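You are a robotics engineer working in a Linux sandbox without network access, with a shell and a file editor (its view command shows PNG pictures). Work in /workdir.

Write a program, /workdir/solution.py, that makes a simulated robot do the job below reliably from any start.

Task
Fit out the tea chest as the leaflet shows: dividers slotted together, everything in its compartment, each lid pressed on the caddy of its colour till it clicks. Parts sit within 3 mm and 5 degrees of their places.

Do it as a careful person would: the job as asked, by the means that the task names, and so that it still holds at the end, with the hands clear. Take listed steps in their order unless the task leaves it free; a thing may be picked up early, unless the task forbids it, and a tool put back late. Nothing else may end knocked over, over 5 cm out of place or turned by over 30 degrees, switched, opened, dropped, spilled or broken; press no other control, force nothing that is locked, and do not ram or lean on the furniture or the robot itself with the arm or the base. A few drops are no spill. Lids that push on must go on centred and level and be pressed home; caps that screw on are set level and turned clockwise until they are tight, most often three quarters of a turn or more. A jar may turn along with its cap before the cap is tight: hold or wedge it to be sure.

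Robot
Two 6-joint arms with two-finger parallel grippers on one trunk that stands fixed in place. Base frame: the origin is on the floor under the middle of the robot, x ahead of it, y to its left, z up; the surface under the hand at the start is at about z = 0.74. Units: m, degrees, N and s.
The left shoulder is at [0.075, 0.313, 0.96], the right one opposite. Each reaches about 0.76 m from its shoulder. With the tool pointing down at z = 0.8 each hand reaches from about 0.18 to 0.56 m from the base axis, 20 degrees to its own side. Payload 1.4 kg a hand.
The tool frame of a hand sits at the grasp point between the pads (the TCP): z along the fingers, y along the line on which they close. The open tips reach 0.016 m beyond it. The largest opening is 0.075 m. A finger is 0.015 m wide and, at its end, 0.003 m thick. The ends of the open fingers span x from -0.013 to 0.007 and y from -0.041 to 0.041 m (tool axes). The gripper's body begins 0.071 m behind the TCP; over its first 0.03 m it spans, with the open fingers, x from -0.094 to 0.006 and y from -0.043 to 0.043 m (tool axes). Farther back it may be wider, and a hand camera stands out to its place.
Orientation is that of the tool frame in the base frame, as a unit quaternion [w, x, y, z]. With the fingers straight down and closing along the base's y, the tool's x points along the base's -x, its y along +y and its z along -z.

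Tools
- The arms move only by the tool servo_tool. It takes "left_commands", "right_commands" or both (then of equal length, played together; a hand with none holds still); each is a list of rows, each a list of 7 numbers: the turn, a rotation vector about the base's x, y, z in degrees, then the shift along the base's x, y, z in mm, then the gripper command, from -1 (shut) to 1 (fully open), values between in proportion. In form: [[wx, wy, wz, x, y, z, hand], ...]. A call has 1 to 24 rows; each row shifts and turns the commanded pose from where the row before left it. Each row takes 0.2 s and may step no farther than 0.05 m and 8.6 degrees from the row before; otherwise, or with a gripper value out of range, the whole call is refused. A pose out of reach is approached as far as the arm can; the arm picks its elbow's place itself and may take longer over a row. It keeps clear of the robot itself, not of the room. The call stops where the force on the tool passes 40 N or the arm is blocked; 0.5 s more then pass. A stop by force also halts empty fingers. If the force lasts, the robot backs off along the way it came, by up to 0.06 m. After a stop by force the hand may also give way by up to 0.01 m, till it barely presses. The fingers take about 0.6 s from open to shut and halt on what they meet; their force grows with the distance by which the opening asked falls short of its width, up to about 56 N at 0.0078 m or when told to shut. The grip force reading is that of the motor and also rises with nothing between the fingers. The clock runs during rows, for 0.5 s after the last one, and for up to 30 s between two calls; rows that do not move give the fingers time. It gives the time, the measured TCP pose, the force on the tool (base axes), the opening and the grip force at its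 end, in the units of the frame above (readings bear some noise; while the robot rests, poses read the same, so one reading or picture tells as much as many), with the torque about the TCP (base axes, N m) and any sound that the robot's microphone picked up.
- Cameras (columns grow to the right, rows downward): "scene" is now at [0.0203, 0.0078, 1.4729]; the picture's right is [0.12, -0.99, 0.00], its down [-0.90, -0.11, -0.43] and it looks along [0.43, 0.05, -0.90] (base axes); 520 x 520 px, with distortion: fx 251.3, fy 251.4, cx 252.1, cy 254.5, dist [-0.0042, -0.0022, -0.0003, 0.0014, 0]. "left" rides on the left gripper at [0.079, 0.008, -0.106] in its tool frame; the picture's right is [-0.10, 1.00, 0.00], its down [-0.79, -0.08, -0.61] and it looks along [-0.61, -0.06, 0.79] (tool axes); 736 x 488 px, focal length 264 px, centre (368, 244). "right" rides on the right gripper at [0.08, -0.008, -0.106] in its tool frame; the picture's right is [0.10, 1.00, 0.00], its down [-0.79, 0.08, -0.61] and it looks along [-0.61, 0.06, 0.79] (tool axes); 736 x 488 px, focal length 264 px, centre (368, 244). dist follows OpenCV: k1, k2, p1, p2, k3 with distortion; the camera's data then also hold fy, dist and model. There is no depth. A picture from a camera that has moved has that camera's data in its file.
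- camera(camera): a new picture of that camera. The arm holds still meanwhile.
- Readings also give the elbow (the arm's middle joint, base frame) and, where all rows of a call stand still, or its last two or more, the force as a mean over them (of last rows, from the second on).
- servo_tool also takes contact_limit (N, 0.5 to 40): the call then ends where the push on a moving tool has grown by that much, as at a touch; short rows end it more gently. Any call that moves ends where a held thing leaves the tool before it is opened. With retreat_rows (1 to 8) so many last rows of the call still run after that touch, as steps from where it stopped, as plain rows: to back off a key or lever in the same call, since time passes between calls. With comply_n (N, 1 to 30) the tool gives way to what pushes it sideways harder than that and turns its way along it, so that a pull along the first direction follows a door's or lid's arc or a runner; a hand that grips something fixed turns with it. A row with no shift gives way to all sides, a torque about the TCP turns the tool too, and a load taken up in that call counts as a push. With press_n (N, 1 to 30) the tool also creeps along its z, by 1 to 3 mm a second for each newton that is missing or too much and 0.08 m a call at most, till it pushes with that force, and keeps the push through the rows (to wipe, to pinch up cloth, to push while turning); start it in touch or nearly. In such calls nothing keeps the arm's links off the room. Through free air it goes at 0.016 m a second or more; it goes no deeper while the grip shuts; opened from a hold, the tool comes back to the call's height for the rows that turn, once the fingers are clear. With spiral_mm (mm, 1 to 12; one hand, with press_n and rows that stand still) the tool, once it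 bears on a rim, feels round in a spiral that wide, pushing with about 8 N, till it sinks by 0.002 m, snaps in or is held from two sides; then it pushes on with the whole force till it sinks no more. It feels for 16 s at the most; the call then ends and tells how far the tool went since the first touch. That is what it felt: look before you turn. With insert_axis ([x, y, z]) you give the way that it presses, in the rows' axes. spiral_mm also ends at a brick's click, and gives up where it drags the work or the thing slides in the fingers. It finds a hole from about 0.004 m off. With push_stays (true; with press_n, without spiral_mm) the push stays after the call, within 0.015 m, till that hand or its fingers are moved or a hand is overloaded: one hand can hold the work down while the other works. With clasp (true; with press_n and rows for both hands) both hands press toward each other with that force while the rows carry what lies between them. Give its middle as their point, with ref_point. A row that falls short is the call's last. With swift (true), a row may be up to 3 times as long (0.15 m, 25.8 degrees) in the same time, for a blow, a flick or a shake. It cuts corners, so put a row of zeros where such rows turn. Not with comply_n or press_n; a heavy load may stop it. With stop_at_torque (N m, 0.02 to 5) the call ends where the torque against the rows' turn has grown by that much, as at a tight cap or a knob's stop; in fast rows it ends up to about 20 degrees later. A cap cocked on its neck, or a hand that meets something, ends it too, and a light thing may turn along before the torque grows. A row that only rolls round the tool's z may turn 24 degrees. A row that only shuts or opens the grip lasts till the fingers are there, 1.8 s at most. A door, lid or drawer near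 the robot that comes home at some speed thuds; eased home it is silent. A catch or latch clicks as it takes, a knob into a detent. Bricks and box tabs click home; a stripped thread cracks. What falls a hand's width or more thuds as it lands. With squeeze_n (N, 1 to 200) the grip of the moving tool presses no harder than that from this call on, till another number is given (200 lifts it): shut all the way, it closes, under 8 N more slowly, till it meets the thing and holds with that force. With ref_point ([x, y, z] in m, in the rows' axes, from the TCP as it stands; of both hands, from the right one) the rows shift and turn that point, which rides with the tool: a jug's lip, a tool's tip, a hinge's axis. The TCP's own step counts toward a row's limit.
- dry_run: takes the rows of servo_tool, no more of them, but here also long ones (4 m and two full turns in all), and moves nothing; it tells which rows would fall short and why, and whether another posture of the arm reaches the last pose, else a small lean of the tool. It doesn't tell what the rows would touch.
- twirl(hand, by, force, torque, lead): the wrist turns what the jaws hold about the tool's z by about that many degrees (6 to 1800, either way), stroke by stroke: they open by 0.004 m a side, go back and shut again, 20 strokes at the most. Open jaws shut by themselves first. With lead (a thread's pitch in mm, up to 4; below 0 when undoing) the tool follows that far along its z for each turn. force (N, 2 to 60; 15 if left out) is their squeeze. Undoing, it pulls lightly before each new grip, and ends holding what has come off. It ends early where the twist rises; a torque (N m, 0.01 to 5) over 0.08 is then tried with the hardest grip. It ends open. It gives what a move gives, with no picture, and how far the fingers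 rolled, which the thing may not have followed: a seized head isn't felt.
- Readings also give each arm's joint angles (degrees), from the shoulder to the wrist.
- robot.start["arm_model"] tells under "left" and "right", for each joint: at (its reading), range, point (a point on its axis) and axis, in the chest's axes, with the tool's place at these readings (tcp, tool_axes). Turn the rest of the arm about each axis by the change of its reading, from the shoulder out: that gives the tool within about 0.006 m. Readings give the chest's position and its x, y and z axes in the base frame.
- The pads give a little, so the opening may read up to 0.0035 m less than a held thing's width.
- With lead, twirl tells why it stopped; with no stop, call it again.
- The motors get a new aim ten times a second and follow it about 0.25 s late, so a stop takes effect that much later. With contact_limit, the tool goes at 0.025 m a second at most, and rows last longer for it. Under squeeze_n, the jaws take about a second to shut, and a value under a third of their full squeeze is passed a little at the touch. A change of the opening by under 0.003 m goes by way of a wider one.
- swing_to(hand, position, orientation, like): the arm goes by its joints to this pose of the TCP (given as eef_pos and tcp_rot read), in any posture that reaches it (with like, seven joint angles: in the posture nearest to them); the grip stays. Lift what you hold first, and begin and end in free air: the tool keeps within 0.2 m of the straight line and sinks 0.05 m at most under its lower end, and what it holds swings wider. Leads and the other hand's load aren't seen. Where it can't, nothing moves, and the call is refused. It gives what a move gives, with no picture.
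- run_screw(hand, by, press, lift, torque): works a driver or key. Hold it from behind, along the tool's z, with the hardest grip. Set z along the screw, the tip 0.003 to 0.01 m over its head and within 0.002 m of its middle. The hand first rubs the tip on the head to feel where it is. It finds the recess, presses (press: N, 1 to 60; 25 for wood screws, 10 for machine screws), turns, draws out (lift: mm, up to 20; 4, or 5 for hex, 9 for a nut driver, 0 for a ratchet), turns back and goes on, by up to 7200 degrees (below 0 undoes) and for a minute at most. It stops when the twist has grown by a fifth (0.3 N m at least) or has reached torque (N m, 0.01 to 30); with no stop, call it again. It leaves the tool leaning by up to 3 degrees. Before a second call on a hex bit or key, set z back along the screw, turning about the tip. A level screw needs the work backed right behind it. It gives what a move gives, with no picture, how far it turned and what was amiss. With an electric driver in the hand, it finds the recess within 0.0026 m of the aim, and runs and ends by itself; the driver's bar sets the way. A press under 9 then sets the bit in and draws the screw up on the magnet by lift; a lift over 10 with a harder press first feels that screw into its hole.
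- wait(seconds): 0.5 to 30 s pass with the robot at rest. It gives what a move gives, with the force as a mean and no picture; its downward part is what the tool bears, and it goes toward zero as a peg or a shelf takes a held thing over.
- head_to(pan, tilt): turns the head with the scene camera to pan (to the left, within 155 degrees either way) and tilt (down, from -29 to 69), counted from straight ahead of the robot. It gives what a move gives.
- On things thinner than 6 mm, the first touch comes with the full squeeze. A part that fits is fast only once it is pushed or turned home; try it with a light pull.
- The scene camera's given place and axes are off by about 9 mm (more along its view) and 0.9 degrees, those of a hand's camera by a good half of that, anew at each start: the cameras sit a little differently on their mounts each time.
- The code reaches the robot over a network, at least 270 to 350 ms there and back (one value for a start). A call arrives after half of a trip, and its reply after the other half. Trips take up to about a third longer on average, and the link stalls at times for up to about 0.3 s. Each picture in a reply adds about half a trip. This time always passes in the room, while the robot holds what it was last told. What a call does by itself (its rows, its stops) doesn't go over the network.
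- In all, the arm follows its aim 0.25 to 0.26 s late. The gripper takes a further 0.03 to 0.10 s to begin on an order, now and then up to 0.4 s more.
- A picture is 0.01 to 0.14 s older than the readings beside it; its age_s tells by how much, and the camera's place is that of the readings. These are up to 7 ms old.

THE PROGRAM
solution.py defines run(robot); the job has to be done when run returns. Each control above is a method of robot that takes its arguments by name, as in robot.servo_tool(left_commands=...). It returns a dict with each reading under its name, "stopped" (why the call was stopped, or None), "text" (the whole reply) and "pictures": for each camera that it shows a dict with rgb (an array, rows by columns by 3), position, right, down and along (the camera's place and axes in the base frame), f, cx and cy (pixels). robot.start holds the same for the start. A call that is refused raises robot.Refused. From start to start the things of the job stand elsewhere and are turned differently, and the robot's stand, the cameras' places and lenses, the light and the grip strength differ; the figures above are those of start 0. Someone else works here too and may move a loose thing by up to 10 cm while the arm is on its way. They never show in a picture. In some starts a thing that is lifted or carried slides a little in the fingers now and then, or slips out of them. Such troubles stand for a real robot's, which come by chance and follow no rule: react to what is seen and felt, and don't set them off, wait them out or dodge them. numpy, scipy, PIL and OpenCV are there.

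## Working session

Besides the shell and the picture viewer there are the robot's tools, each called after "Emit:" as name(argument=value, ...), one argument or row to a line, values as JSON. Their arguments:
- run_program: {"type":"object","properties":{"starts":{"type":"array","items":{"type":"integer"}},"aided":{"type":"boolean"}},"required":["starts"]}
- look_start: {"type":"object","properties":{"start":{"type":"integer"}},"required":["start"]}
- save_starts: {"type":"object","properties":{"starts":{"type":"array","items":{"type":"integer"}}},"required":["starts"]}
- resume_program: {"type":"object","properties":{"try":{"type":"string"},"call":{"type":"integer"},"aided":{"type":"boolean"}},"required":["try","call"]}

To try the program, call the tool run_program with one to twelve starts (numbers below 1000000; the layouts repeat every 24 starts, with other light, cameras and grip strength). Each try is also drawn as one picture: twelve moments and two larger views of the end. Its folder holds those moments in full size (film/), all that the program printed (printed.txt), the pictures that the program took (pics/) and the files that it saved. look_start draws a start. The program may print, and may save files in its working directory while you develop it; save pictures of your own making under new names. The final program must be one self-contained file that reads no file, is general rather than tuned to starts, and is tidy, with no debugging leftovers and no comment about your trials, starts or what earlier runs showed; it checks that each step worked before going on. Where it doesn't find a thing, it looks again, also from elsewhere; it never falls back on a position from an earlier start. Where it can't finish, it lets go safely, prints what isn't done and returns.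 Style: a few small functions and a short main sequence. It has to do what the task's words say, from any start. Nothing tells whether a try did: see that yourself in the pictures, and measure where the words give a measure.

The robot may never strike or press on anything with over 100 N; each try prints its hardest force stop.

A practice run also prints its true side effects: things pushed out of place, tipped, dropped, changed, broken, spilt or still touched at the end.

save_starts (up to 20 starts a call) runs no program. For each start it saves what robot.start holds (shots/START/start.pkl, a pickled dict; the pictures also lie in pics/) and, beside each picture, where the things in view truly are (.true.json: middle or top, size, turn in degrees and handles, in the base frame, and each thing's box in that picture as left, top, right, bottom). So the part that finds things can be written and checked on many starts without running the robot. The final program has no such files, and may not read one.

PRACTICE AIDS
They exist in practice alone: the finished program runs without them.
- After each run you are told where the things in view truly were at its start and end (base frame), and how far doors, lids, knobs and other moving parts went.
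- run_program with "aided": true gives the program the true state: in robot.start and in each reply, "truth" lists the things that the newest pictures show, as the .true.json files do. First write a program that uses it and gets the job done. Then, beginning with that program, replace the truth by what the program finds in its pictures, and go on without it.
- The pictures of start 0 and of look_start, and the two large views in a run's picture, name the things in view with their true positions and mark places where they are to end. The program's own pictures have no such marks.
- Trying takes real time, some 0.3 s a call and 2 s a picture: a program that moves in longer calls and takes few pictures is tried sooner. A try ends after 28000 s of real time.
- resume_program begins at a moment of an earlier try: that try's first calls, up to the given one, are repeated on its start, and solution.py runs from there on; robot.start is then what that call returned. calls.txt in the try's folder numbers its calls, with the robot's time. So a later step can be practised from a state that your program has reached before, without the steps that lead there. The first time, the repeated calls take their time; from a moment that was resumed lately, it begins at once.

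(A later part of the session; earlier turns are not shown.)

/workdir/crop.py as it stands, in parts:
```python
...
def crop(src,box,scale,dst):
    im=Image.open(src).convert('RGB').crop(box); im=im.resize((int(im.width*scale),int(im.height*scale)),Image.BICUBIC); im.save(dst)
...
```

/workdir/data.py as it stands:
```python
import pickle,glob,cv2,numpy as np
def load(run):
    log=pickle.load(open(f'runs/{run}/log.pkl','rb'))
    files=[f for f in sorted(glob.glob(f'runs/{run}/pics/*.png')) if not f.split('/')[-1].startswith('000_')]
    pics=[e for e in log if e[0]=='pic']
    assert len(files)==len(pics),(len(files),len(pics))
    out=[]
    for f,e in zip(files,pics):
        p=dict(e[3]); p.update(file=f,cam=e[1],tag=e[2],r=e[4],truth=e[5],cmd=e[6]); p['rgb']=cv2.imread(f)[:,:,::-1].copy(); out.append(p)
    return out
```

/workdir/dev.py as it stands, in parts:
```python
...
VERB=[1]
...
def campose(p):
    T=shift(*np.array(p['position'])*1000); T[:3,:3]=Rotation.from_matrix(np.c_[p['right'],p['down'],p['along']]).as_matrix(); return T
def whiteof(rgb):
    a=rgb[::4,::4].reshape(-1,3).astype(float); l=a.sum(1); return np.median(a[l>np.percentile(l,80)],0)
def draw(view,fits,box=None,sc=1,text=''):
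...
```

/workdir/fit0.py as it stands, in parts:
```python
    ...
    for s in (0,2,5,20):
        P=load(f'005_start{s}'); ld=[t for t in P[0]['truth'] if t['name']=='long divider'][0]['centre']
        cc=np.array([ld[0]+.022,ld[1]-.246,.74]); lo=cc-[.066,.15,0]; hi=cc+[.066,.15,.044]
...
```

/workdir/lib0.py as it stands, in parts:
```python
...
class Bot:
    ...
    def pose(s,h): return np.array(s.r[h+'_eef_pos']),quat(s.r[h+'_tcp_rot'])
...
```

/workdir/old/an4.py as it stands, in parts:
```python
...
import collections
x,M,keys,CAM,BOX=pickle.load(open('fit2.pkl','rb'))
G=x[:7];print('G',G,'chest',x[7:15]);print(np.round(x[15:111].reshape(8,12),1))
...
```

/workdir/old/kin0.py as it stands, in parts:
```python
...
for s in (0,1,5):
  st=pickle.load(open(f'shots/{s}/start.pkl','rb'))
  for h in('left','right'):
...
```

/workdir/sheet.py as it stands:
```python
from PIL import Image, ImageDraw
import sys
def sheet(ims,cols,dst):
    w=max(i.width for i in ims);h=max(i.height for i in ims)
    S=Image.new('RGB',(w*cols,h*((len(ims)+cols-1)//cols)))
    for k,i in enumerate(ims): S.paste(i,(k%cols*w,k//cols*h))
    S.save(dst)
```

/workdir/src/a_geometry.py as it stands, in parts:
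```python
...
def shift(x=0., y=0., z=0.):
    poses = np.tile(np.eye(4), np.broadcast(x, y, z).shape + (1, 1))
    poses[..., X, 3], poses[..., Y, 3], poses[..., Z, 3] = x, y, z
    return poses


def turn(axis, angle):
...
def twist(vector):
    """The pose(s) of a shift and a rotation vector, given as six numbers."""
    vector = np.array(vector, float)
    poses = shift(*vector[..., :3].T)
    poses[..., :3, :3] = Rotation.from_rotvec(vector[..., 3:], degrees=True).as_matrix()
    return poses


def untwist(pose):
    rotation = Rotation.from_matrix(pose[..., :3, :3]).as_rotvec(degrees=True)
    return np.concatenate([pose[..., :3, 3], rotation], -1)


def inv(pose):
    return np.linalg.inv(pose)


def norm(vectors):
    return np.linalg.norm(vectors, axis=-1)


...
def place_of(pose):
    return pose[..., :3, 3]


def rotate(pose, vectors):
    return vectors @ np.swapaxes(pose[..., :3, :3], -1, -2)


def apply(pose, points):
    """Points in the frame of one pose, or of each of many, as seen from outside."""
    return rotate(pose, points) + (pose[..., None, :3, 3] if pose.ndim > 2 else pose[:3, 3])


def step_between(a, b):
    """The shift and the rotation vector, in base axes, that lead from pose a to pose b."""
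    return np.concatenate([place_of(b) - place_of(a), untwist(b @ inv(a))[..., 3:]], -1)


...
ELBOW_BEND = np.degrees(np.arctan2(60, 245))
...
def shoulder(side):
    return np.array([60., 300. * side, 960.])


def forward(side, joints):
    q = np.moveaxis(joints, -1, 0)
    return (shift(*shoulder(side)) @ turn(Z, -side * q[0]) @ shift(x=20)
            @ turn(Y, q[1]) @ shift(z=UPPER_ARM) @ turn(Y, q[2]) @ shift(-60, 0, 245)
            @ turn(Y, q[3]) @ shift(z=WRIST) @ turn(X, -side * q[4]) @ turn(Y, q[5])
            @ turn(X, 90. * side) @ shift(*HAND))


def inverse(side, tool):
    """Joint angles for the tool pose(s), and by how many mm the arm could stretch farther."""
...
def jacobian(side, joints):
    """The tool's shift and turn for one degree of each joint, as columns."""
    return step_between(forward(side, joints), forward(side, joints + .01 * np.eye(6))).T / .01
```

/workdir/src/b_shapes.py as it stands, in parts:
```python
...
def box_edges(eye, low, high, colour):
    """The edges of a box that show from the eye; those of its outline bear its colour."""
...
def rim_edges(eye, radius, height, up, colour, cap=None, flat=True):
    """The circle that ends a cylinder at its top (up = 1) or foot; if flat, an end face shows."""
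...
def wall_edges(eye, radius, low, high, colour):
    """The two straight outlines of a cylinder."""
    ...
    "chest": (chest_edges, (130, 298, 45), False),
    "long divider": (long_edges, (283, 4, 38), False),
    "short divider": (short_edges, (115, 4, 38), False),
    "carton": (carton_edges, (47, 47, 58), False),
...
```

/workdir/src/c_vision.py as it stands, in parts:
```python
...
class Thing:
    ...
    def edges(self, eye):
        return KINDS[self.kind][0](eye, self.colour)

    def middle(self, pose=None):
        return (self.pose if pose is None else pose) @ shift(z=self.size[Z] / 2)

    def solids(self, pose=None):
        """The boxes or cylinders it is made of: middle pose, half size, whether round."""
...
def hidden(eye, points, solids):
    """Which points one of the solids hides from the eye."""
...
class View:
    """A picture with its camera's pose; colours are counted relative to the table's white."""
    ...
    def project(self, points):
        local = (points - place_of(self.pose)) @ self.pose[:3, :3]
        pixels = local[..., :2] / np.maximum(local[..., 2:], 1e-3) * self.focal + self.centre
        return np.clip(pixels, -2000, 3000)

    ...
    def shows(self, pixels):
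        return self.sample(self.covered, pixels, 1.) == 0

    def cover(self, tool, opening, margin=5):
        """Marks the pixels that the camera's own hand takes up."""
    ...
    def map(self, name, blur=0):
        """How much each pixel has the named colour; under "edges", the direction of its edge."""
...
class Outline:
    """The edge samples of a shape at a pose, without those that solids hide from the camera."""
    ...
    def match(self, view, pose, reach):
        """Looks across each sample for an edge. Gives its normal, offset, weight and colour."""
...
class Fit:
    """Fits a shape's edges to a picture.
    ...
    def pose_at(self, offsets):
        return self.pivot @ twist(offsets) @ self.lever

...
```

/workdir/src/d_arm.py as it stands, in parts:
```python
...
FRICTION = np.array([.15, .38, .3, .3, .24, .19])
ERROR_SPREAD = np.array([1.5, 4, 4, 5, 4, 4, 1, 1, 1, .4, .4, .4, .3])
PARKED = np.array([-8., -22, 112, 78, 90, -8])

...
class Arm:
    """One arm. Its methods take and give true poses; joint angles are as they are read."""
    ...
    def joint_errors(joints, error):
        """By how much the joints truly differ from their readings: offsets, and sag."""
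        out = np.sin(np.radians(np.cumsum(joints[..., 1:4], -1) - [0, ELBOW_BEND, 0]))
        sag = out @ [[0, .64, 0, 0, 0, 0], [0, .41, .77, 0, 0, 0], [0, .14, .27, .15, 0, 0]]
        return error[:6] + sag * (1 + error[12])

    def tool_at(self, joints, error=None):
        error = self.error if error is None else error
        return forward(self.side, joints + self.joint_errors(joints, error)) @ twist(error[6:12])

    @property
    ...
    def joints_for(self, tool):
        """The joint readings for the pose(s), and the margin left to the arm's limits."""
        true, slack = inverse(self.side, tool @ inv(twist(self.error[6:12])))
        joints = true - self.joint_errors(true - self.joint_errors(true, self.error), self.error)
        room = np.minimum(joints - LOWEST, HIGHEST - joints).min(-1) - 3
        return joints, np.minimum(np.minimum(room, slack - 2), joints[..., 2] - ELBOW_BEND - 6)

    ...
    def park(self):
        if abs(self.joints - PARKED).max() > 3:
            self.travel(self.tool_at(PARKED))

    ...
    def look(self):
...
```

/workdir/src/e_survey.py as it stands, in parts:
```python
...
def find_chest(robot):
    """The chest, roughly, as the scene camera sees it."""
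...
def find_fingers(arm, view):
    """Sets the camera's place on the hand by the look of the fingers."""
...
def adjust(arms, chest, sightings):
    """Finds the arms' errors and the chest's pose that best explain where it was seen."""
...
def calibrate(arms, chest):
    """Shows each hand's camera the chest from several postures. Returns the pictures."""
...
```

```bash
cd /workdir; cat >> dev.py <<'E'
def readlog(run):
    out=[]; f=open(f'/workdir/runs/{run}/log.pkl','rb')
    try:
        while True: out.append(pickle.load(f))
    except Exception: pass
    files=[x for x in sorted(glob.glob(f'/workdir/runs/{run}/pics/*.png'),key=lambda x:int(x.split('/')[-1].split('_')[0])) if not x.split('/')[-1].startswith('000_')]
    k=0
    for e in out:
        if e[0]=='camera' and k<len(files): e[2]['file']=files[k]; k+=1
    return out
class End(BaseException): pass
class Replay:
    """gives the recorded replies in order"""
    class Refused(Exception): pass
    def __init__(s,run,stop=None): s.log=readlog(run); s.start=s.log[0][2]; s.i=0; s.stop=stop or len(s.log)-1; s.truth={}
    def __getattr__(s,name):
        def call(**kw):
            if s.i>=s.stop: raise End()
            if name!=s.log[s.i+1][0]:
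                if name=='camera':
                    while s.log[s.i+1][0]!='camera': s.i+=1
                else: return s.last
            s.i+=1; n,k,r=s.log[s.i]
            if n=='camera':
                c=k['camera']; r=dict(r); r['pictures']={c:dict(r['pictures'][c],rgb=cv2.imread(r['file'])[:,:,::-1].copy())}
            else: s.last=r
            return r
        return call
def truths(run):
    T={}
    for n,k,r in readlog(run):
        for t in r.get('truth') or []: T[t['name'],tuple(np.round(t['centre'],2))]=t
    return list(T.values())
def thing_of(t):
    n=t['name']; w=n.split()
    th=Thing('lid',w[0]) if 'lid' in n else Thing('caddy',w[0]) if 'caddy' in n else Thing('jar','amber' if 'honey' in n else 'white') if 'jar' in n else Thing('carton','pink') if 'carton' in n else Thing(n,'wood') if 'divider' in n else None
    if th: th.pose=shift(*np.multiply(t['centre'],1000))@turn(Z,t['yaw'])@shift(z=-th.size[2]/2); th.tilt=t['tilt']
    return th
def surveyed(run):
    r=Replay(run); arms=[Arm(r,'left',1),Arm(r,'right',-1)]
    for a in arms: a.park()
    chest=find_chest(r); views=calibrate(arms,chest)
    while True:
        try: 
            nxt=[e for e in r.log[r.i+1:] if e[0]=='camera' and e[1]['camera']!='scene'][0]
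        except IndexError: break
        a=arms[nxt[1]['camera']=='right']; views.append(a.look())
    return r,arms,chest,views
E
cat > t1.py <<'E'
from dev import *
VERB[0]=0
ims=[]
for run in sys.argv[1:]:
    r,arms,chest,views=surveyed(run); T=[th for th in map(thing_of,truths(run)) if th]
    for th in T:
        if th.tilt>1 or 'divider' in th.kind: continue
        best=[]
        for v in views:
            m=place_of(th.middle()); u=v.project(m[None])
            if v.shows(u+[[0,0],[25,25],[-25,25],[0,-25]]).all(): best.append((norm(m-place_of(v.pose)),v))
        best.sort(key=lambda b:b[0]); out=[]
        for d,v in best[:3]:
            f=Fit(v,th.edges,th.pose,th.middle(),(8,8,2,1,1,3),[s for o in T if o is not th for s in o.solids()])
            out.append('%s %3d %s su%.2f ti%.2f'%(v.arm.name[0],d,np.round(place_of(f.pose)-place_of(th.pose)).astype(int),f.support,f.tint))
            if v is best[0][1]: ims.append(draw(v,[f],40,3,str(th)))
        print('%-13s'%th,np.round(th.pose[:2,3]),' | '.join(out))
sheet(ims[:32],8,'v/a.png')
E
python3 t1.py 008_start25 008_start43 008_start39
```

```text
green caddy   [ 547. -567.] r 313 [-2  5  1] su0.54 ti0.43 | r 353 [ 2 -1 -6] su0.67 ti0.46 | r 380 [-2  2 -1] su0.62 ti0.45
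yellow caddy  [ 518. -466.] r 242 [-4  4 -2] su0.70 ti0.07 | r 262 [-5  0 -1] su0.72 ti0.19 | r 381 [ 1  1 -2] su0.51 ti0.52
red caddy     [ 722. -531.] r 346 [-4  3  2] su0.51 ti0.38 | r 370 [-1  8 -1] su0.54 ti0.51 | r 430 [ 4  7 -2] su0.67 ti0.51
blue caddy    [ 607. -457.] r 266 [-4  7  1] su0.55 ti0.40 | r 283 [-5  1  0] su0.67 ti0.19 | r 302 [ 0  6 -3] su0.58 ti0.63
purple caddy  [ 528. -339.] r 213 [-2  5 -6] su0.67 ti0.60 | r 241 [-6  5 -3] su0.67 ti0.14 | r 274 [-7  4 -2] su0.71 ti0.20
amber jar     [655. 443.] l 281 [-17   8  -2] su0.63 ti0.36 | l 401 [-10  11  -7] su0.73 ti0.64 | l 411 [-16  16  -5] su0.54 ti0.53
white jar     [306. 244.] l 266 [-16   5  -6] su0.61 ti1.00 | l 287 [  4 -29   0] su0.25 ti1.00 | l 371 [-19   3  -7] su0.53 ti0.71
pink carton   [391. 463.] l 272 [-18   6  -1] su0.57 ti0.81 | l 362 [-17   8  -3] su0.88 ti0.83
white jar     [491. 431.] l 243 [-16   7  -2] su0.54 ti0.85 | l 312 [-18   6  -2] su0.39 ti0.94 | l 384 [-14  10  -4] su0.77 ti0.95
yellow caddy  [ 706. -607.] r 383 [ 7 -7  0] su0.16 ti0.00 | r 390 [-8 19 -1] su0.20 ti0.00 | r 398 [-3  0  0] su0.13 ti0.00
blue caddy    [ 520. -641.] r 338 [-36 -11  -1] su0.47 ti0.18 | r 354 [-32  12  -1] su0.34 ti0.12 | r 360 [-30  -1  -3] su0.24 ti0.16
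amber jar     [671. 285.] l 261 [ 11 -30  -2] su0.59 ti0.53 | l 308 [ 11 -28  -5] su0.65 ti0.43 | l 328 [ 14 -29  -5] su0.74 ti0.63
white jar     [732. 183.] l 318 [-19  -3   0] su0.21 ti0.99 | l 362 [  3 -30  -5] su0.68 ti0.99 | l 373 [  8 -28  -2] su0.68 ti1.00
pink carton   [568. 201.] l 261 [  5 -25  -3] su0.82 ti0.43 | l 282 [  5 -24  -3] su0.88 ti0.44 | l 284 [  6 -22  -2] su0.88 ti0.74
white jar     [540. 398.] l 312 [ 16 -17  -4] su0.64 ti0.76 | l 418 [ 13 -22  -2] su0.55 ti0.88 | r 762 [15 -4  0] su0.52 ti1.00
amber jar     [728. 391.] l 343 [ 16 -26  -6] su0.68 ti0.64 | l 374 [ 17 -29  -5] su0.65 ti0.64 | l 392 [ 23 -30  -6] su0.69 ti0.55
green lid     [ 511. -540.] r 292 [-31 -21  -3] su0.95 ti0.97 | r 313 [-30 -26  -3] su0.54 ti0.94 | r 335 [-29 -21  -1] su0.45 ti0.90
yellow lid    [ 419. -196.] r 240 [-10 -16  -6] su0.73 ti0.59 | l 283 [-17 -15  -1] su0.88 ti0.62 | r 310 [-16 -15  -2] su0.68 ti0.36
red caddy     [ 797. -386.] r 375 [-17 -15  -1] su0.12 ti0.16 | r 414 [-22 -28   0] su0.26 ti0.34 | r 419 [-3 -6  0] su0.37 ti0.01
red lid       [ 357. -352.] r 330 [-25 -13  -3] su0.64 ti0.58 | r 379 [-23 -14  -1] su0.57 ti0.39 | l 574 [-22 -10  -1] su0.68 ti0.75
blue lid      [ 730. -470.] r 351 [-19 -29  -1] su0.25 ti0.50 | r 354 [-22 -22  -1] su0.28 ti0.50 | r 385 [-20 -28  -1] su0.41 ti0.50
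green caddy   [ 600. -432.] r 287 [-16   4  -1] su0.67 ti0.30 | r 322 [-15   3  -1] su0.60 ti0.35 | r 441 [-11   4  -2] su0.59 ti0.59
yellow caddy  [ 521. -610.] r 271 [-15   1   0] su0.65 ti0.36 | r 319 [-16  -1  -1] su0.52 ti0.15 | r 386 [-12  -1  -2] su0.58 ti0.28
red caddy     [ 611. -552.] r 271 [-15   2  -2] su0.62 ti0.40 | r 321 [-15   4  -1] su0.63 ti0.35 | r 377 [-12   1  -2] su0.58 ti0.54
blue caddy    [ 525. -513.] r 213 [-15   1  -4] su0.55 ti0.40 | r 323 [-13   0  -3] su0.73 ti0.40 | r 349 [-13   3  -3] su0.57 ti0.42
purple caddy  [ 775. -535.] r 424 [-16   6  -1] su0.52 ti0.56 | r 447 [-19   3  -2] su0.64 ti0.40 | r 476 [-10   4  -4] su0.63 ti0.57
amber jar     [718. 272.] l 301 [-10   6  -7] su0.75 ti0.53 | l 319 [-15   7  -8] su0.62 ti0.49 | l 361 [-10   7  -7] su0.66 ti0.65
pink carton   [455. 379.] l 280 [-20   8  -4] su0.91 ti0.72 | l 388 [-18   6  -5] su0.78 ti0.63 | l 426 [-13  14  -3] su0.81 ti0.76
white jar     [384. 414.] l 319 [-18   5  -1] su0.48 ti0.79 | l 379 [-19   5  -1] su0.46 ti0.57 | r 655 [-15  11   1] su0.65 ti0.80
```

View /workdir/v/a.png

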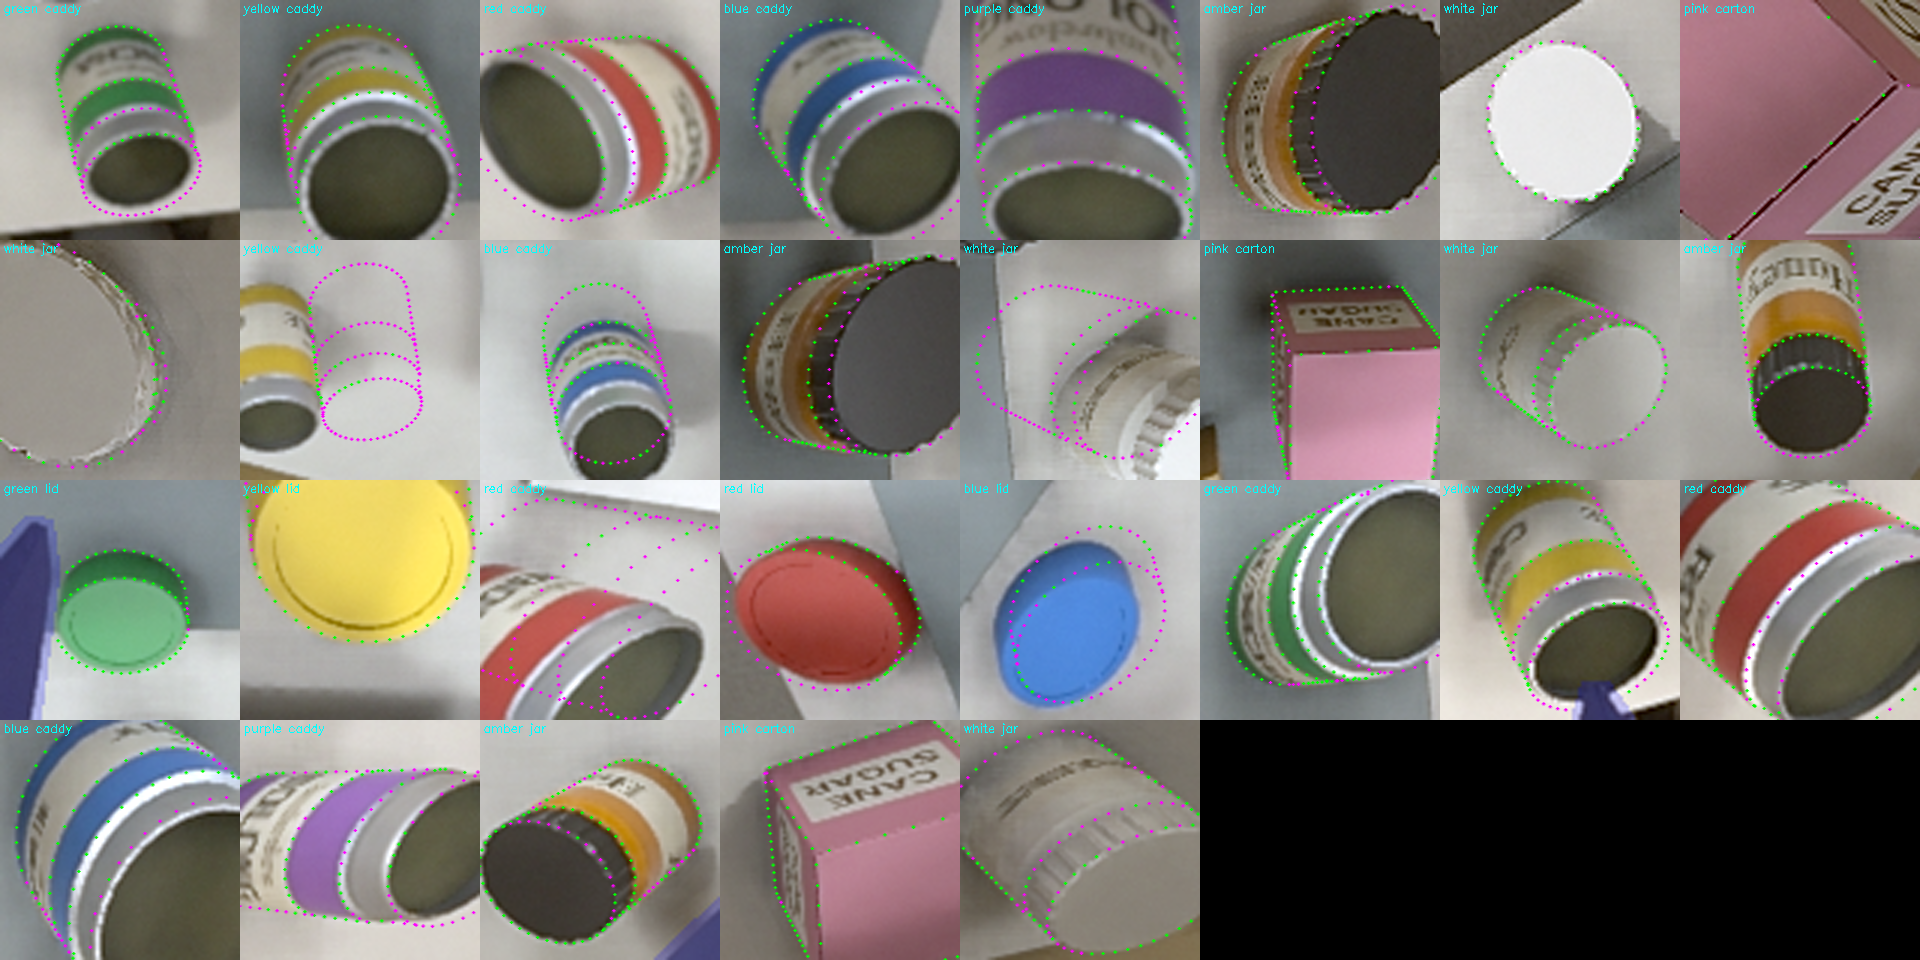

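```bash
cd /workdir; grep "scene chest" runs/008*/out.txt | cut -c1-120; cat > t1.py <<'E'
from dev import *
VERB[0]=0
OUT={}
for run in sys.argv[1:]:
    r,arms,chest,views=surveyed(run); T=[th for th in map(thing_of,truths(run)) if th and th.tilt<1]
    ld=[t for t in T if 'long' in t.kind][0]; ch=Thing('chest','brown',ld.pose@shift(22,-210,-8)); G=chest.pose@inv(ch.pose)
    L=[t for t in T if t.kind in('lid','carton','long divider','short divider') or t.colour=='amber' or t.kind=='caddy']
    for v in views:
        v.pose=inv(G)@v.pose; eye=place_of(v.pose); E=[]
        for t in L:
            if norm(place_of(t.pose)-eye)>600: continue
            for p,a,o,c in t.edges(apply(inv(t.pose),eye))[::2]:
                if t.kind!='caddy' or p[2]<33: E.append((apply(t.pose,np.array(p,float)),rotate(t.pose,np.array(a,float)),rotate(t.pose,np.array(o,float)),c))
        sol=[s for t in T+[ch] for s in t.solids()]
        ok=~hidden(eye,np.array([e[0] for e in E]),[(m,h-1.5,rd) for m,h,rd in sol if not rd]); E=[e for e,k in zip(E,ok) if k]
        f=Fit(v,lambda e:E,np.eye(4),v.pose,(6,6,6,.6,.6,.6)); f=Fit(v,lambda e:E,f.pose,v.pose,(5,5,5,1,1,1),search=False)
        C=inv(f.pose)@v.pose; v.pose=C; fc=Fit(v,ch.edges,ch.pose,ch.pose,(10,10,3,.3,.3,1))
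        OUT.setdefault(run,[]).append((v.arm.name,v.joints,C,v.arm.mount,f.support,f.spread,untwist(inv(ch.pose)@fc.pose),fc.quality,fc.shown))
    A=OUT[run]; print(run,untwist(G),np.median([a[4] for a in A]),np.median([a[5] for a in A],0),'chest',np.median([a[6] for a in A if a[7]>.8 and a[8]>.8],0))
pickle.dump(OUT,open('cams.pkl','wb'))
E
time python3 t1.py $(ls runs | grep 008)
```

```text
runs/008_start25/out.txt:[3 p1 t4] scene chest [514.04 -67.77 738.26  -0.25   0.34  -0.19] 0.97
runs/008_start29/out.txt:[3 p1 t6] scene chest [506.35 147.28 732.46   0.74   0.58   0.51] 0.97
runs/008_start32/out.txt:[3 p1 t5] scene chest [ 509.02 -120.97  741.78   -0.25    0.29   -0.53] 0.97
runs/008_start39/out.txt:[3 p1 t5] scene chest [ 506.73 -120.69  727.49    0.31    0.92   -0.06] 0.98
runs/008_start41/out.txt:[3 p1 t5] scene chest [511.07 -69.49 757.72  -0.78  -0.26   0.57] 0.97
runs/008_start43/out.txt:[3 p1 t5] scene chest [ 565.47 -108.38  740.12    0.4     0.22   -0.65] 0.97
008_start25 [-7.4  -6.4   0.    0.    0.    0.97] 0.742481884057971 [0.63 0.82 0.33 0.12 0.11 0.09] chest [ 3.55 -3.05 -0.04  0.15 -0.07  0.04]
008_start29 [-7.27 -4.87  0.    0.    0.    0.31] 0.6447386599125029 [0.76 0.6  0.33 0.13 0.09 0.06] chest [ 3.18 -2.85 -0.08  0.08  0.05  0.02]
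008_start32 [-4.03 -2.68  0.    0.    0.    0.35] 0.6401509317726783 [0.49 0.64 0.26 0.12 0.07 0.05] chest [ 3.66 -3.2   0.27  0.07 -0.02  0.01]
008_start39 [-12.36  -1.61   0.     0.     0.     0.39] 0.7228895562228895 [0.64 0.83 0.39 0.16 0.09 0.07] chest [ 3.48 -3.33 -0.57  0.15 -0.02 -0.01]
008_start41 [-0.84 -4.14  0.    0.    0.    0.64] 0.6625412541254125 [0.53 0.75 0.32 0.14 0.08 0.07] chest [ 3.66 -3.08 -0.34  0.01  0.11 -0.03]
008_start43 [-2.8   1.2   0.    0.    0.   -2.81] 0.6631441408399046 [0.64 0.8  0.32 0.13 0.09 0.06] chest [ 3.33 -3.21  0.51 -0.04  0.11  0.03]
real	1m35.898s
user	1m31.526s
sys	0m4.471s
```

```bash
cd /workdir; cat > t2.py <<'E'
from dev import *
OUT=pickle.load(open('cams.pkl','rb'))
G=[(run,h,[a for a in A if a[0]==h and a[4]>.5 and a[5][:3].max()<1.5]) for run,A in OUT.items() for h in('left','right')]
def feats(q):
    out=np.sin(np.radians(np.cumsum(q[:,1:4],-1)-[0,ELBOW_BEND,0])); return out
def model(h,q,a,g):
    s=1 if h=='left' else -1; o=feats(q); dq=np.zeros_like(q)+a[:6]; k=1+a[12]
    dq[:,1]+=k*(g[0]*o[:,0]+g[1]*o[:,1]+g[2]*o[:,2]); dq[:,2]+=k*(g[3]*o[:,1]+g[4]*o[:,2]); dq[:,3]+=k*g[5]*o[:,2]
    F=forward(s,q+dq); R=F[:,:3,:3]
    if len(g)>6: # wrist sag from gravity on the hand
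        J=np.array([jacobian(s,x) for x in q]); com=R@np.array([-30,0,-90.]); tz=J[:,2]+np.radians(np.cross(J[:,3:].transpose(0,2,1),com[:,None]))[...,2]
        dq[:,3:]+=-k*g[6:9]*tz[:,3:]; F=forward(s,q+dq)
    B=shift(*shoulder(s))@twist([*a[13:16],*a[16:18],0])@shift(*-shoulder(s))
    return B@F@twist(a[6:12])
def fit(sig,g0,gs,name):
    n=len(g0); sig=np.array(sig)+1e-3
    def res(x,raw=False):
        g=x[:n]; r=[(g-g0)/gs]; E=[]
        for (run,h,A),a in zip(G,x[n:].reshape(-1,18)):
            q=np.array([e[1] for e in A]); C=np.array([e[2]@inv(e[3]) for e in A]); e=step_between(model(h,q,a,g),C); E.append(e); e=e/[1.2,1.2,1.2,.25,.25,.25]; r+=[a/sig,(e/(1+(e/2.5)**2)**.25).ravel()]
        return np.vstack(E) if raw else np.concatenate(r)
    import scipy.sparse as sp
    S=[np.eye(n,n+18*len(G))]
    for i,(run,h,A) in enumerate(G): m=np.zeros((18+6*len(A),n+18*len(G))); m[:,:n]=1; m[:,n+18*i:n+18*i+18]=1; S.append(m)
    o=least_squares(res,np.r_[g0,np.zeros(18*len(G))],jac_sparsity=sp.csr_matrix(np.vstack(S)),max_nfev=30,x_scale=np.r_[np.ones(n),np.tile(sig,len(G))],tr_options=dict(atol=1e-8,btol=1e-8)); a=o.x[n:].reshape(-1,18)
    print(name,'cost %.0f'%o.cost,'mad',np.median(abs(res(o.x,1)),0)*1.48,'g',o.x[:n]); print('   mean',a.mean(0)); print('   std ',a.std(0)); return a
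g0=np.array([.64,.41,.14,.77,.27,.15]); print([len(g[2]) for g in G])
base=[1.5,4,4,5,4,4,1,1,1,.4,.4,.4,.3]
fit(base+[0]*5,g0,np.ones(6)*.001,'plain')
fit(base+[0]*5,g0,np.ones(6)*1,'sag free')
a=fit(base+[10,10,10,0,0],g0,np.ones(6)*1,'base shift')
a=fit(base+[10,10,10,1,1],g0,np.ones(6)*1,'base shift tilt')
print(a[:,[0,1,2,3,4,5,13,14,15,16,17]])
E
time python3 t2.py
```

```text
[10, 9, 9, 10, 10, 7, 10, 8, 10, 10, 10, 9]
plain cost 856 mad [2.57 2.49 2.09 0.27 0.23 0.2 ] g [0.64 0.41 0.14 0.77 0.27 0.15]
   mean [-0.    0.84 -2.44  2.47  0.6   0.37 -0.86  0.19  0.4   0.03 -0.21 -0.02 -0.27  0.   -0.    0.    0.   -0.  ]
   std  [0.72 1.67 2.03 2.49 1.36 2.27 1.55 1.43 0.66 0.19 0.23 0.18 0.22 0.   0.   0.   0.   0.  ]
sag free cost 757 mad [1.75 2.87 1.56 0.31 0.25 0.2 ] g [-0.25  1.67 -1.03 -1.94  2.69 -1.29]
   mean [ 0.    0.54 -1.31  3.12  0.59  0.39 -1.11 -0.15  1.1   0.08 -0.28  0.02 -0.09  0.    0.    0.    0.   -0.  ]
   std  [0.71 1.11 1.84 2.68 1.34 2.27 1.46 1.36 0.82 0.19 0.22 0.18 0.46 0.   0.   0.   0.   0.  ]
base shift cost 292 mad [0.95 0.96 1.26 0.26 0.19 0.19] g [ 0.65  0.1  -0.    0.32  0.14  0.84]
   mean [ 0.06 -0.7   0.06  1.78  0.62  0.52 -0.59 -0.06 -0.33  0.02 -0.28  0.01 -0.01  8.77 -0.05 -2.12  0.   -0.  ]
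   std  [0.49 0.27 0.63 2.02 1.36 2.37 0.81 0.76 0.33 0.2  0.19 0.11 0.12 7.76 1.98 2.76 0.   0.  ]
base shift tilt cost 209 mad [0.78 0.94 0.93 0.17 0.14 0.17] g [ 0.57  0.33 -0.06  0.1   0.12  0.74]
   mean [ 0.16 -0.18  0.1   1.9   0.57  0.69 -0.73 -0.01 -0.19  0.02 -0.17  0.   -0.01  8.39  0.53 -2.64  0.09 -0.7 ]
   std  [0.45 0.45 0.58 2.04 1.37 2.34 0.73 0.66 0.25 0.19 0.15 0.09 0.11 7.81 1.61 2.41 0.11 0.3 ]
[[  0.01   0.39  -0.01   3.26  -0.54  -0.85  14.34   1.23  -2.38   0.25  -1.08]
 [  0.18  -0.95   0.28   1.17   0.94  -1.75   6.28   3.04  -3.61   0.06  -0.26]
 [  0.08   0.16   0.12   3.     0.35   4.6   12.38   1.    -3.1    0.03  -0.98]
 [  0.28  -0.94   0.76   1.7    1.2    3.11   9.01   0.51  -3.15   0.11  -0.38]
 [  0.04  -0.23  -0.36   2.55   0.37   0.61   8.84   0.71  -3.89  -0.09  -0.63]
 [  0.13   0.09   0.9   -0.06  -0.23   0.48   4.64  -2.07   2.37   0.07  -0.92]
 [  0.08   0.39  -0.51   4.92   0.4    0.31  17.3    0.37  -3.47  -0.03  -0.65]
 [ -0.3   -0.12   1.29   1.41  -0.42   3.86  13.    -1.37   0.06   0.16  -0.81]
 [ -0.71   0.26  -0.22   1.57  -1.99  -2.99   5.51  -0.44  -2.4    0.15  -1.22]
 [  0.24  -0.19  -0.23   0.11   1.05  -2.49   0.21   3.63  -2.24  -0.04  -0.56]
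 [  1.24  -0.47  -0.12  -2.24   3.79   1.98 -10.52  -1.19  -1.52   0.12  -0.73]
 [  0.64  -0.61  -0.67   5.42   1.93   1.41  19.68   0.97  -8.29   0.29  -0.21]]
real	0m19.084s
user	0m19.165s
sys	0m0.140s
```

```bash
cd /workdir; python3 - <<'E'
s=open('src/d_arm.py').read()
s=s.replace("""ERROR_SPREAD = np.array([1.5, 4, 4, 5, 4, 4, 1, 1, 1, .4, .4, .4, .3])
""","""# What may be amiss with an arm: joint offsets, the seat of its hand, the seat of its base.
ERROR_SPREAD = np.array([.8, 2, 2, 4, 3, 4, 1, 1, .7, .3, .3, .2, 10, 2.5, 4, .25, .8, .01])
""")
s=s.replace("""        sag = out @ [[0, .64, 0, 0, 0, 0], [0, .41, .77, 0, 0, 0], [0, .14, .27, .15, 0, 0]]
        return error[:6] + sag * (1 + error[12])
""","""        return error[:6] + out @ [[0, .57, 0, 0, 0, 0], [0, .3, .15, 0, 0, 0], [0, 0, .1, .7, 0, 0]]

    def base_error(self, error):
        return shift(*shoulder(self.side)) @ twist(error[12:]) @ shift(*-shoulder(self.side))
""")
s=s.replace("""        return forward(self.side, joints + self.joint_errors(joints, error)) @ twist(error[6:12])
""","""        true = joints + self.joint_errors(joints, error)
        return self.base_error(error) @ forward(self.side, true) @ twist(error[6:12])
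""")
s=s.replace("""        true, slack = inverse(self.side, tool @ inv(twist(self.error[6:12])))
""","""        tool = inv(self.base_error(self.error)) @ tool @ inv(twist(self.error[6:12]))
        true, slack = inverse(self.side, tool)
""")
open('src/d_arm.py','w').write(s)
E
cat > t1.py <<'E'
from dev import *
x,M,keys,CAM,BOX=pickle.load(open('fit2.pkl','rb'))
class F: pass
for s in (0,2,5,20):
    P=load(f'005_start{s}'); r=F(); r.start=pickle.load(open(f'shots/{s}/start.pkl','rb')); arms=[Arm(r,'left',1),Arm(r,'right',-1)]; S={}
    i=keys.index((s,'left',0)); chest=Thing('chest','brown',shift(*(BOX[i][0]+BOX[i][1])[:2]*500,740))
    for a in arms:
        h=a.name; Q=[p for p in P if p['cam']==h][:14]; w=whiteof(np.vstack([p['rgb'] for p in Q])); S[a]=[]; VERB[0]=0
        a.mount=max([find_fingers(a,View(p,campose(p),w)) for p in Q[:4]],key=lambda m:m[0])[1]
        for k,p in enumerate(Q):
            i=keys.index((s,h,k)); Ct=shift(*CAM[i][0]*1000); Ct[:3,:3]=CAM[i][1]; v=View(p,Ct,w); v.cover(Ct@inv(a.mount),75)
            f=Fit(v,chest.edges,chest.pose,chest.pose,(6,6,10,3,3,3))
            if f.quality>.8 and f.spread[:3].max()<.5: S[a].append((inverse(a.side,campose(p)@inv(a.given_mount))[0],inv(Ct)@f.pose))
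    print(s,[len(v) for v in S.values()],adjust(arms,chest,S),untwist(chest.pose)); [print('  ',a.error) for a in arms]
E
python3 t1.py
```

```text
0 [11, 14] 0.5078710598385007 [504.62  33.89 740.     0.     0.    -0.4 ]
   [  0.28  -0.8    0.11  -0.65   0.79  -3.03  -1.38  -0.66   0.33  -0.05   0.11   0.03 -10.37  -1.1   -3.66   0.07  -0.58  -0.  ]
   [-0.43 -0.66  0.15  4.89 -0.64  0.73 -0.33 -0.33  0.41  0.17 -0.04  0.01  9.89  1.09 -2.79 -0.08 -0.16 -0.  ]
2 [14, 13] 0.62465949906975 [ 507.74 -113.71  740.      0.      0.     -0.04]
   [ 0.2   0.14 -0.02  1.82  1.66 -3.55 -0.9  -0.17 -0.15  0.2  -0.5   0.01 -0.03 -0.85  0.7   0.23 -0.84 -0.  ]
   [ 0.17 -0.26  0.23  0.68 -0.18  2.64 -0.12 -0.49 -0.01  0.07 -0.14  0.02 -0.1   0.84 -0.99 -0.09 -0.59  0.  ]
5 [11, 12] 0.459221637964064 [503.9  131.78 740.     0.     0.    -0.08]
   [ 0.02 -0.53  0.05  2.84  0.75  4.68 -0.21  0.18  0.18 -0.19 -0.14 -0.02  2.42 -0.33 -3.39  0.   -0.41 -0.  ]
   [ 0.2  -0.26  0.52  1.3   1.48  3.55  0.16 -0.31 -0.21  0.05  0.12  0.02 -2.4   0.35  1.92  0.03 -0.6   0.  ]
20 [11, 13] 0.6218996543554324 [576.15  -9.47 740.     0.     0.     0.68]
   [-0.5  -0.5   0.15  0.95  0.55 -2.47 -0.47 -0.01  0.07 -0.28  0.01  0.01 14.69  0.95 -1.32  0.06 -0.35  0.  ]
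   [  0.45  -1.02   0.31  -6.96  -1.15   1.    -0.94  -0.96   0.08   0.29  -0.35   0.03 -14.92  -0.93  -0.94  -0.23  -0.36   0.  ]
```

```bash
cd /workdir; sed -i 's/ERROR_SPREAD = np.array(\[.8, 2, 2,/ERROR_SPREAD = np.array([.8, 1, 1,/' src/d_arm.py; cat > t1.py <<'E'
from dev import *
P=load('007_start0')
def cr(i,cx,cy,h=70):
    a=np.clip(P[i]['rgb']/whiteof(P[i]['rgb'])*.85,0,1)**.7*255
    return Image.fromarray(a.astype('u1')).crop((cx-h,cy-h,cx+h,cy+h)).resize((560,560),Image.BICUBIC)
sheet([cr(1,380,220),cr(1,165,270),cr(0,140,100,90),cr(7,372,235),cr(12,380,215),cr(16,380,215)],3,'v/a.png')
E
python3 t1.py
```

```text
(no output)
```

View /workdir/v/a.png

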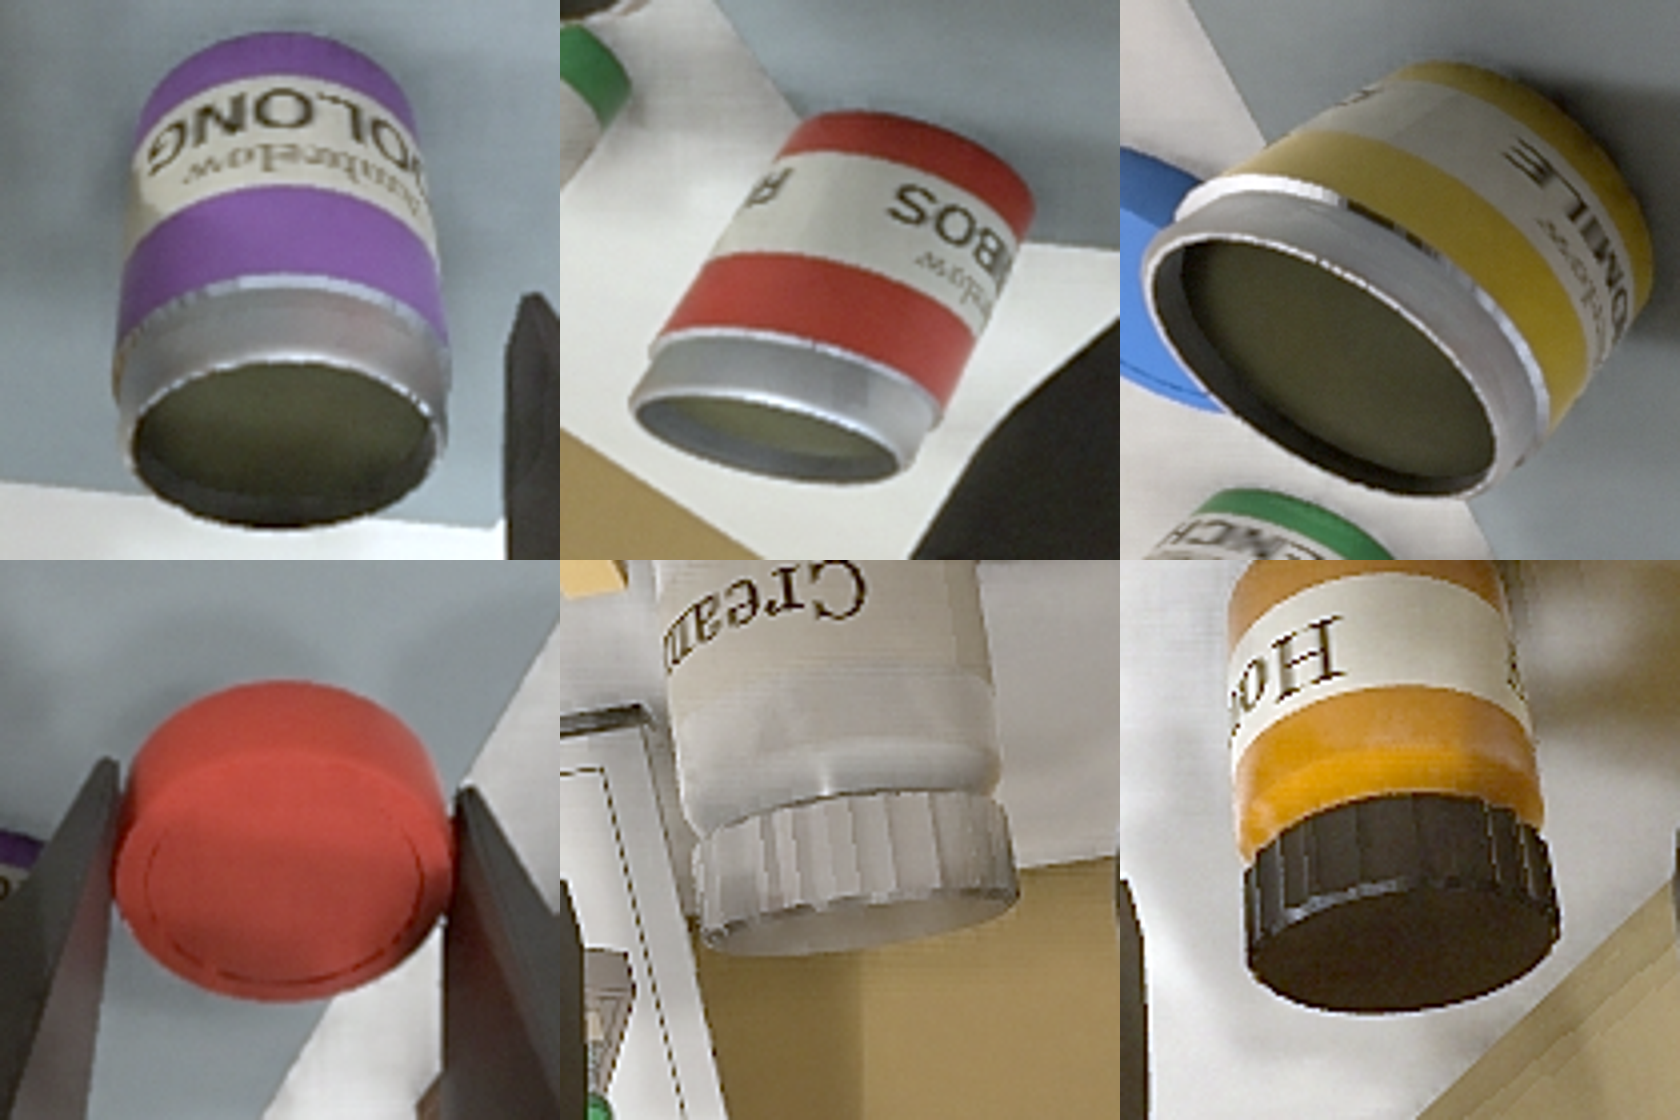

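```bash
cd /workdir; cat > t3.py <<'E'
from dev import *
VERB[0]=0
CAM=pickle.load(open('cams.pkl','rb'))
def caddy(p,eye,c): # label lo, label hi, band top, neck r, mouth r, mouth z, foot z
    return [('foot',rim_edges(eye,23,p[6],-1,c)),('lo',rim_edges(eye,23,p[0],1,c,flat=False)),('wall',wall_edges(eye,23,2,44,None)),('hi',rim_edges(eye,23,p[1],-1,c,flat=False)),('top',rim_edges(eye,23,p[2],1,c,flat=False)),('neck',wall_edges(eye,p[3],49,58,None)),('mouth',rim_edges(eye,p[4],p[5],1,None,'dark'))]
def jar(p,eye,c): # label lo, hi, cap r, cap lo, top r, top z, foot z
    return [('foot',rim_edges(eye,21,p[6],-1,c)),('lo',rim_edges(eye,21,p[0],1,c,flat=False)),('wall',wall_edges(eye,21,2,40,None)),('hi',rim_edges(eye,21,p[1],-1,c,flat=False)),('caplo',rim_edges(eye,p[2],p[3],-1,'dark',flat=False)),('capw',wall_edges(eye,p[2],49,57,'dark')),('top',[e for e in rim_edges(eye,p[4],p[5],1,'dark','dark') if e[3]])]
def lid(p,eye,c): # foot z, top r, top z
    return [('foot',rim_edges(eye,24.5,p[0],-1,c)),('wall',wall_edges(eye,24.5,2,14,c)),('far',[e for e in rim_edges(eye,p[1],p[2],1,c,c) if e[3]]),('near',[e for e in rim_edges(eye,p[3],p[4],1,c,c) if not e[3]])]
def carton(p,eye,c): return [('box',box_edges(eye,(-p[0],-p[0],0),(p[0],p[0],p[1]),c))]
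MOD={'caddy':(caddy,[11,32,46,21.5,20,60,0.]),'jar':(jar,[10,32,20.5,47,20.5,58,0.]),'lid':(lid,[0,24,16,24,16.]),'carton':(carton,[23.5,58.])}
I={k:[] for k in MOD}
for run in CAM:
    r,arms,chest,views=surveyed(run); T=[th for th in map(thing_of,truths(run)) if th]
    for v,c in zip(views,CAM[run]):
        if c[4]<.55 or c[5][:3].max()>1.2: continue
        v.pose=c[2]
        for th in T:
            m=place_of(th.middle())
            if th.kind in MOD and th.tilt<1 and th.colour!='white' and norm(m-place_of(v.pose))<290 and v.shows(v.project(m[None])+[[0,0],[30,30],[-30,30],[0,-30]]).all(): I[th.kind].append((v,th,[s for o in T if o is not th for s in o.solids()]))
for kind,(fn,p) in MOD.items():
    p=np.array(p,float); L=I[kind][:50]; n=len(p); SG=np.array([1.5,1.5,.7,.3,.3,.3])
    flat=lambda p,c:(lambda eye:[e for _,g in fn(p,eye,c) for e in g])
    for it in range(4):
        H=np.eye(n)*.5; g=np.zeros(n); sup=[]
        for v,th,sol in L:
            f=Fit(v,flat(p,th.colour),th.pose,th.middle(),SG,sol,search=False); sup.append(f.support)
            eye=apply(inv(f.pose),place_of(v.pose)); P0=np.array([e[0] for e in flat(p,th.colour)(eye)]); ol=Outline(v,flat(p,th.colour),f.pose,sol)
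            if len(ol.points)<20: continue
            idx=[np.argmin(norm(P0-x)) for x in ol.points]; px,nn,fo,w,sh,_=ol.match(v,f.pose,2); J=[]
            for d in np.eye(n)*1e-4:
                P=np.array([e[0] for e in flat(p+d,th.colour)(eye)]); J.append(((v.project(apply(f.pose,P[idx]))-px)*nn).sum(1)/1e-4 if len(P)==len(P0) else 0*fo)
            for d in np.eye(6)*1e-3: J.append(((v.project(apply(f.pose_at(f.offset+d),ol.points))-px)*nn).sum(1)/1e-3)
            J=np.array(J); W=w/(1+(fo/.5)**2)/.36; A=(J*W)@J.T; b=J@(W*fo); A[n:,n:]+=np.diag(SG**-2.); b[n:]-=f.offset/SG**2
            K=A[:n,n:]@inv(A[n:,n:]); H+=A[:n,:n]-K@A[n:,:n]; g+=b[:n]-K@b[n:]
        p=p+np.linalg.solve(H,g)
    print(kind,len(L),p,np.sqrt(np.diag(inv(H))),'support',np.percentile(sup,[10,50]))
E
time python3 t3.py
```

```text
caddy 15 [ 9.17 31.78 46.79 21.44 19.23 57.68 -0.91] [0.25 0.24 0.24 0.07 0.03 0.2  0.26] support [0.79 0.89]
jar 9 [12.66 31.82 20.16 47.43 20.04 56.9   2.76] [0.43 0.4  0.06 0.38 0.08 0.34 0.45] support [0.67 0.83]
lid 4 [-3.61 23.72  9.96 24.28 13.21] [0.89 0.13 0.71 0.16 0.82] support [0.75 0.78]
carton 4 [23.18 57.48] [0.05 0.18] support [0.84 0.88]
real	1m20.837s
user	1m18.282s
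sys	0m2.712s
```

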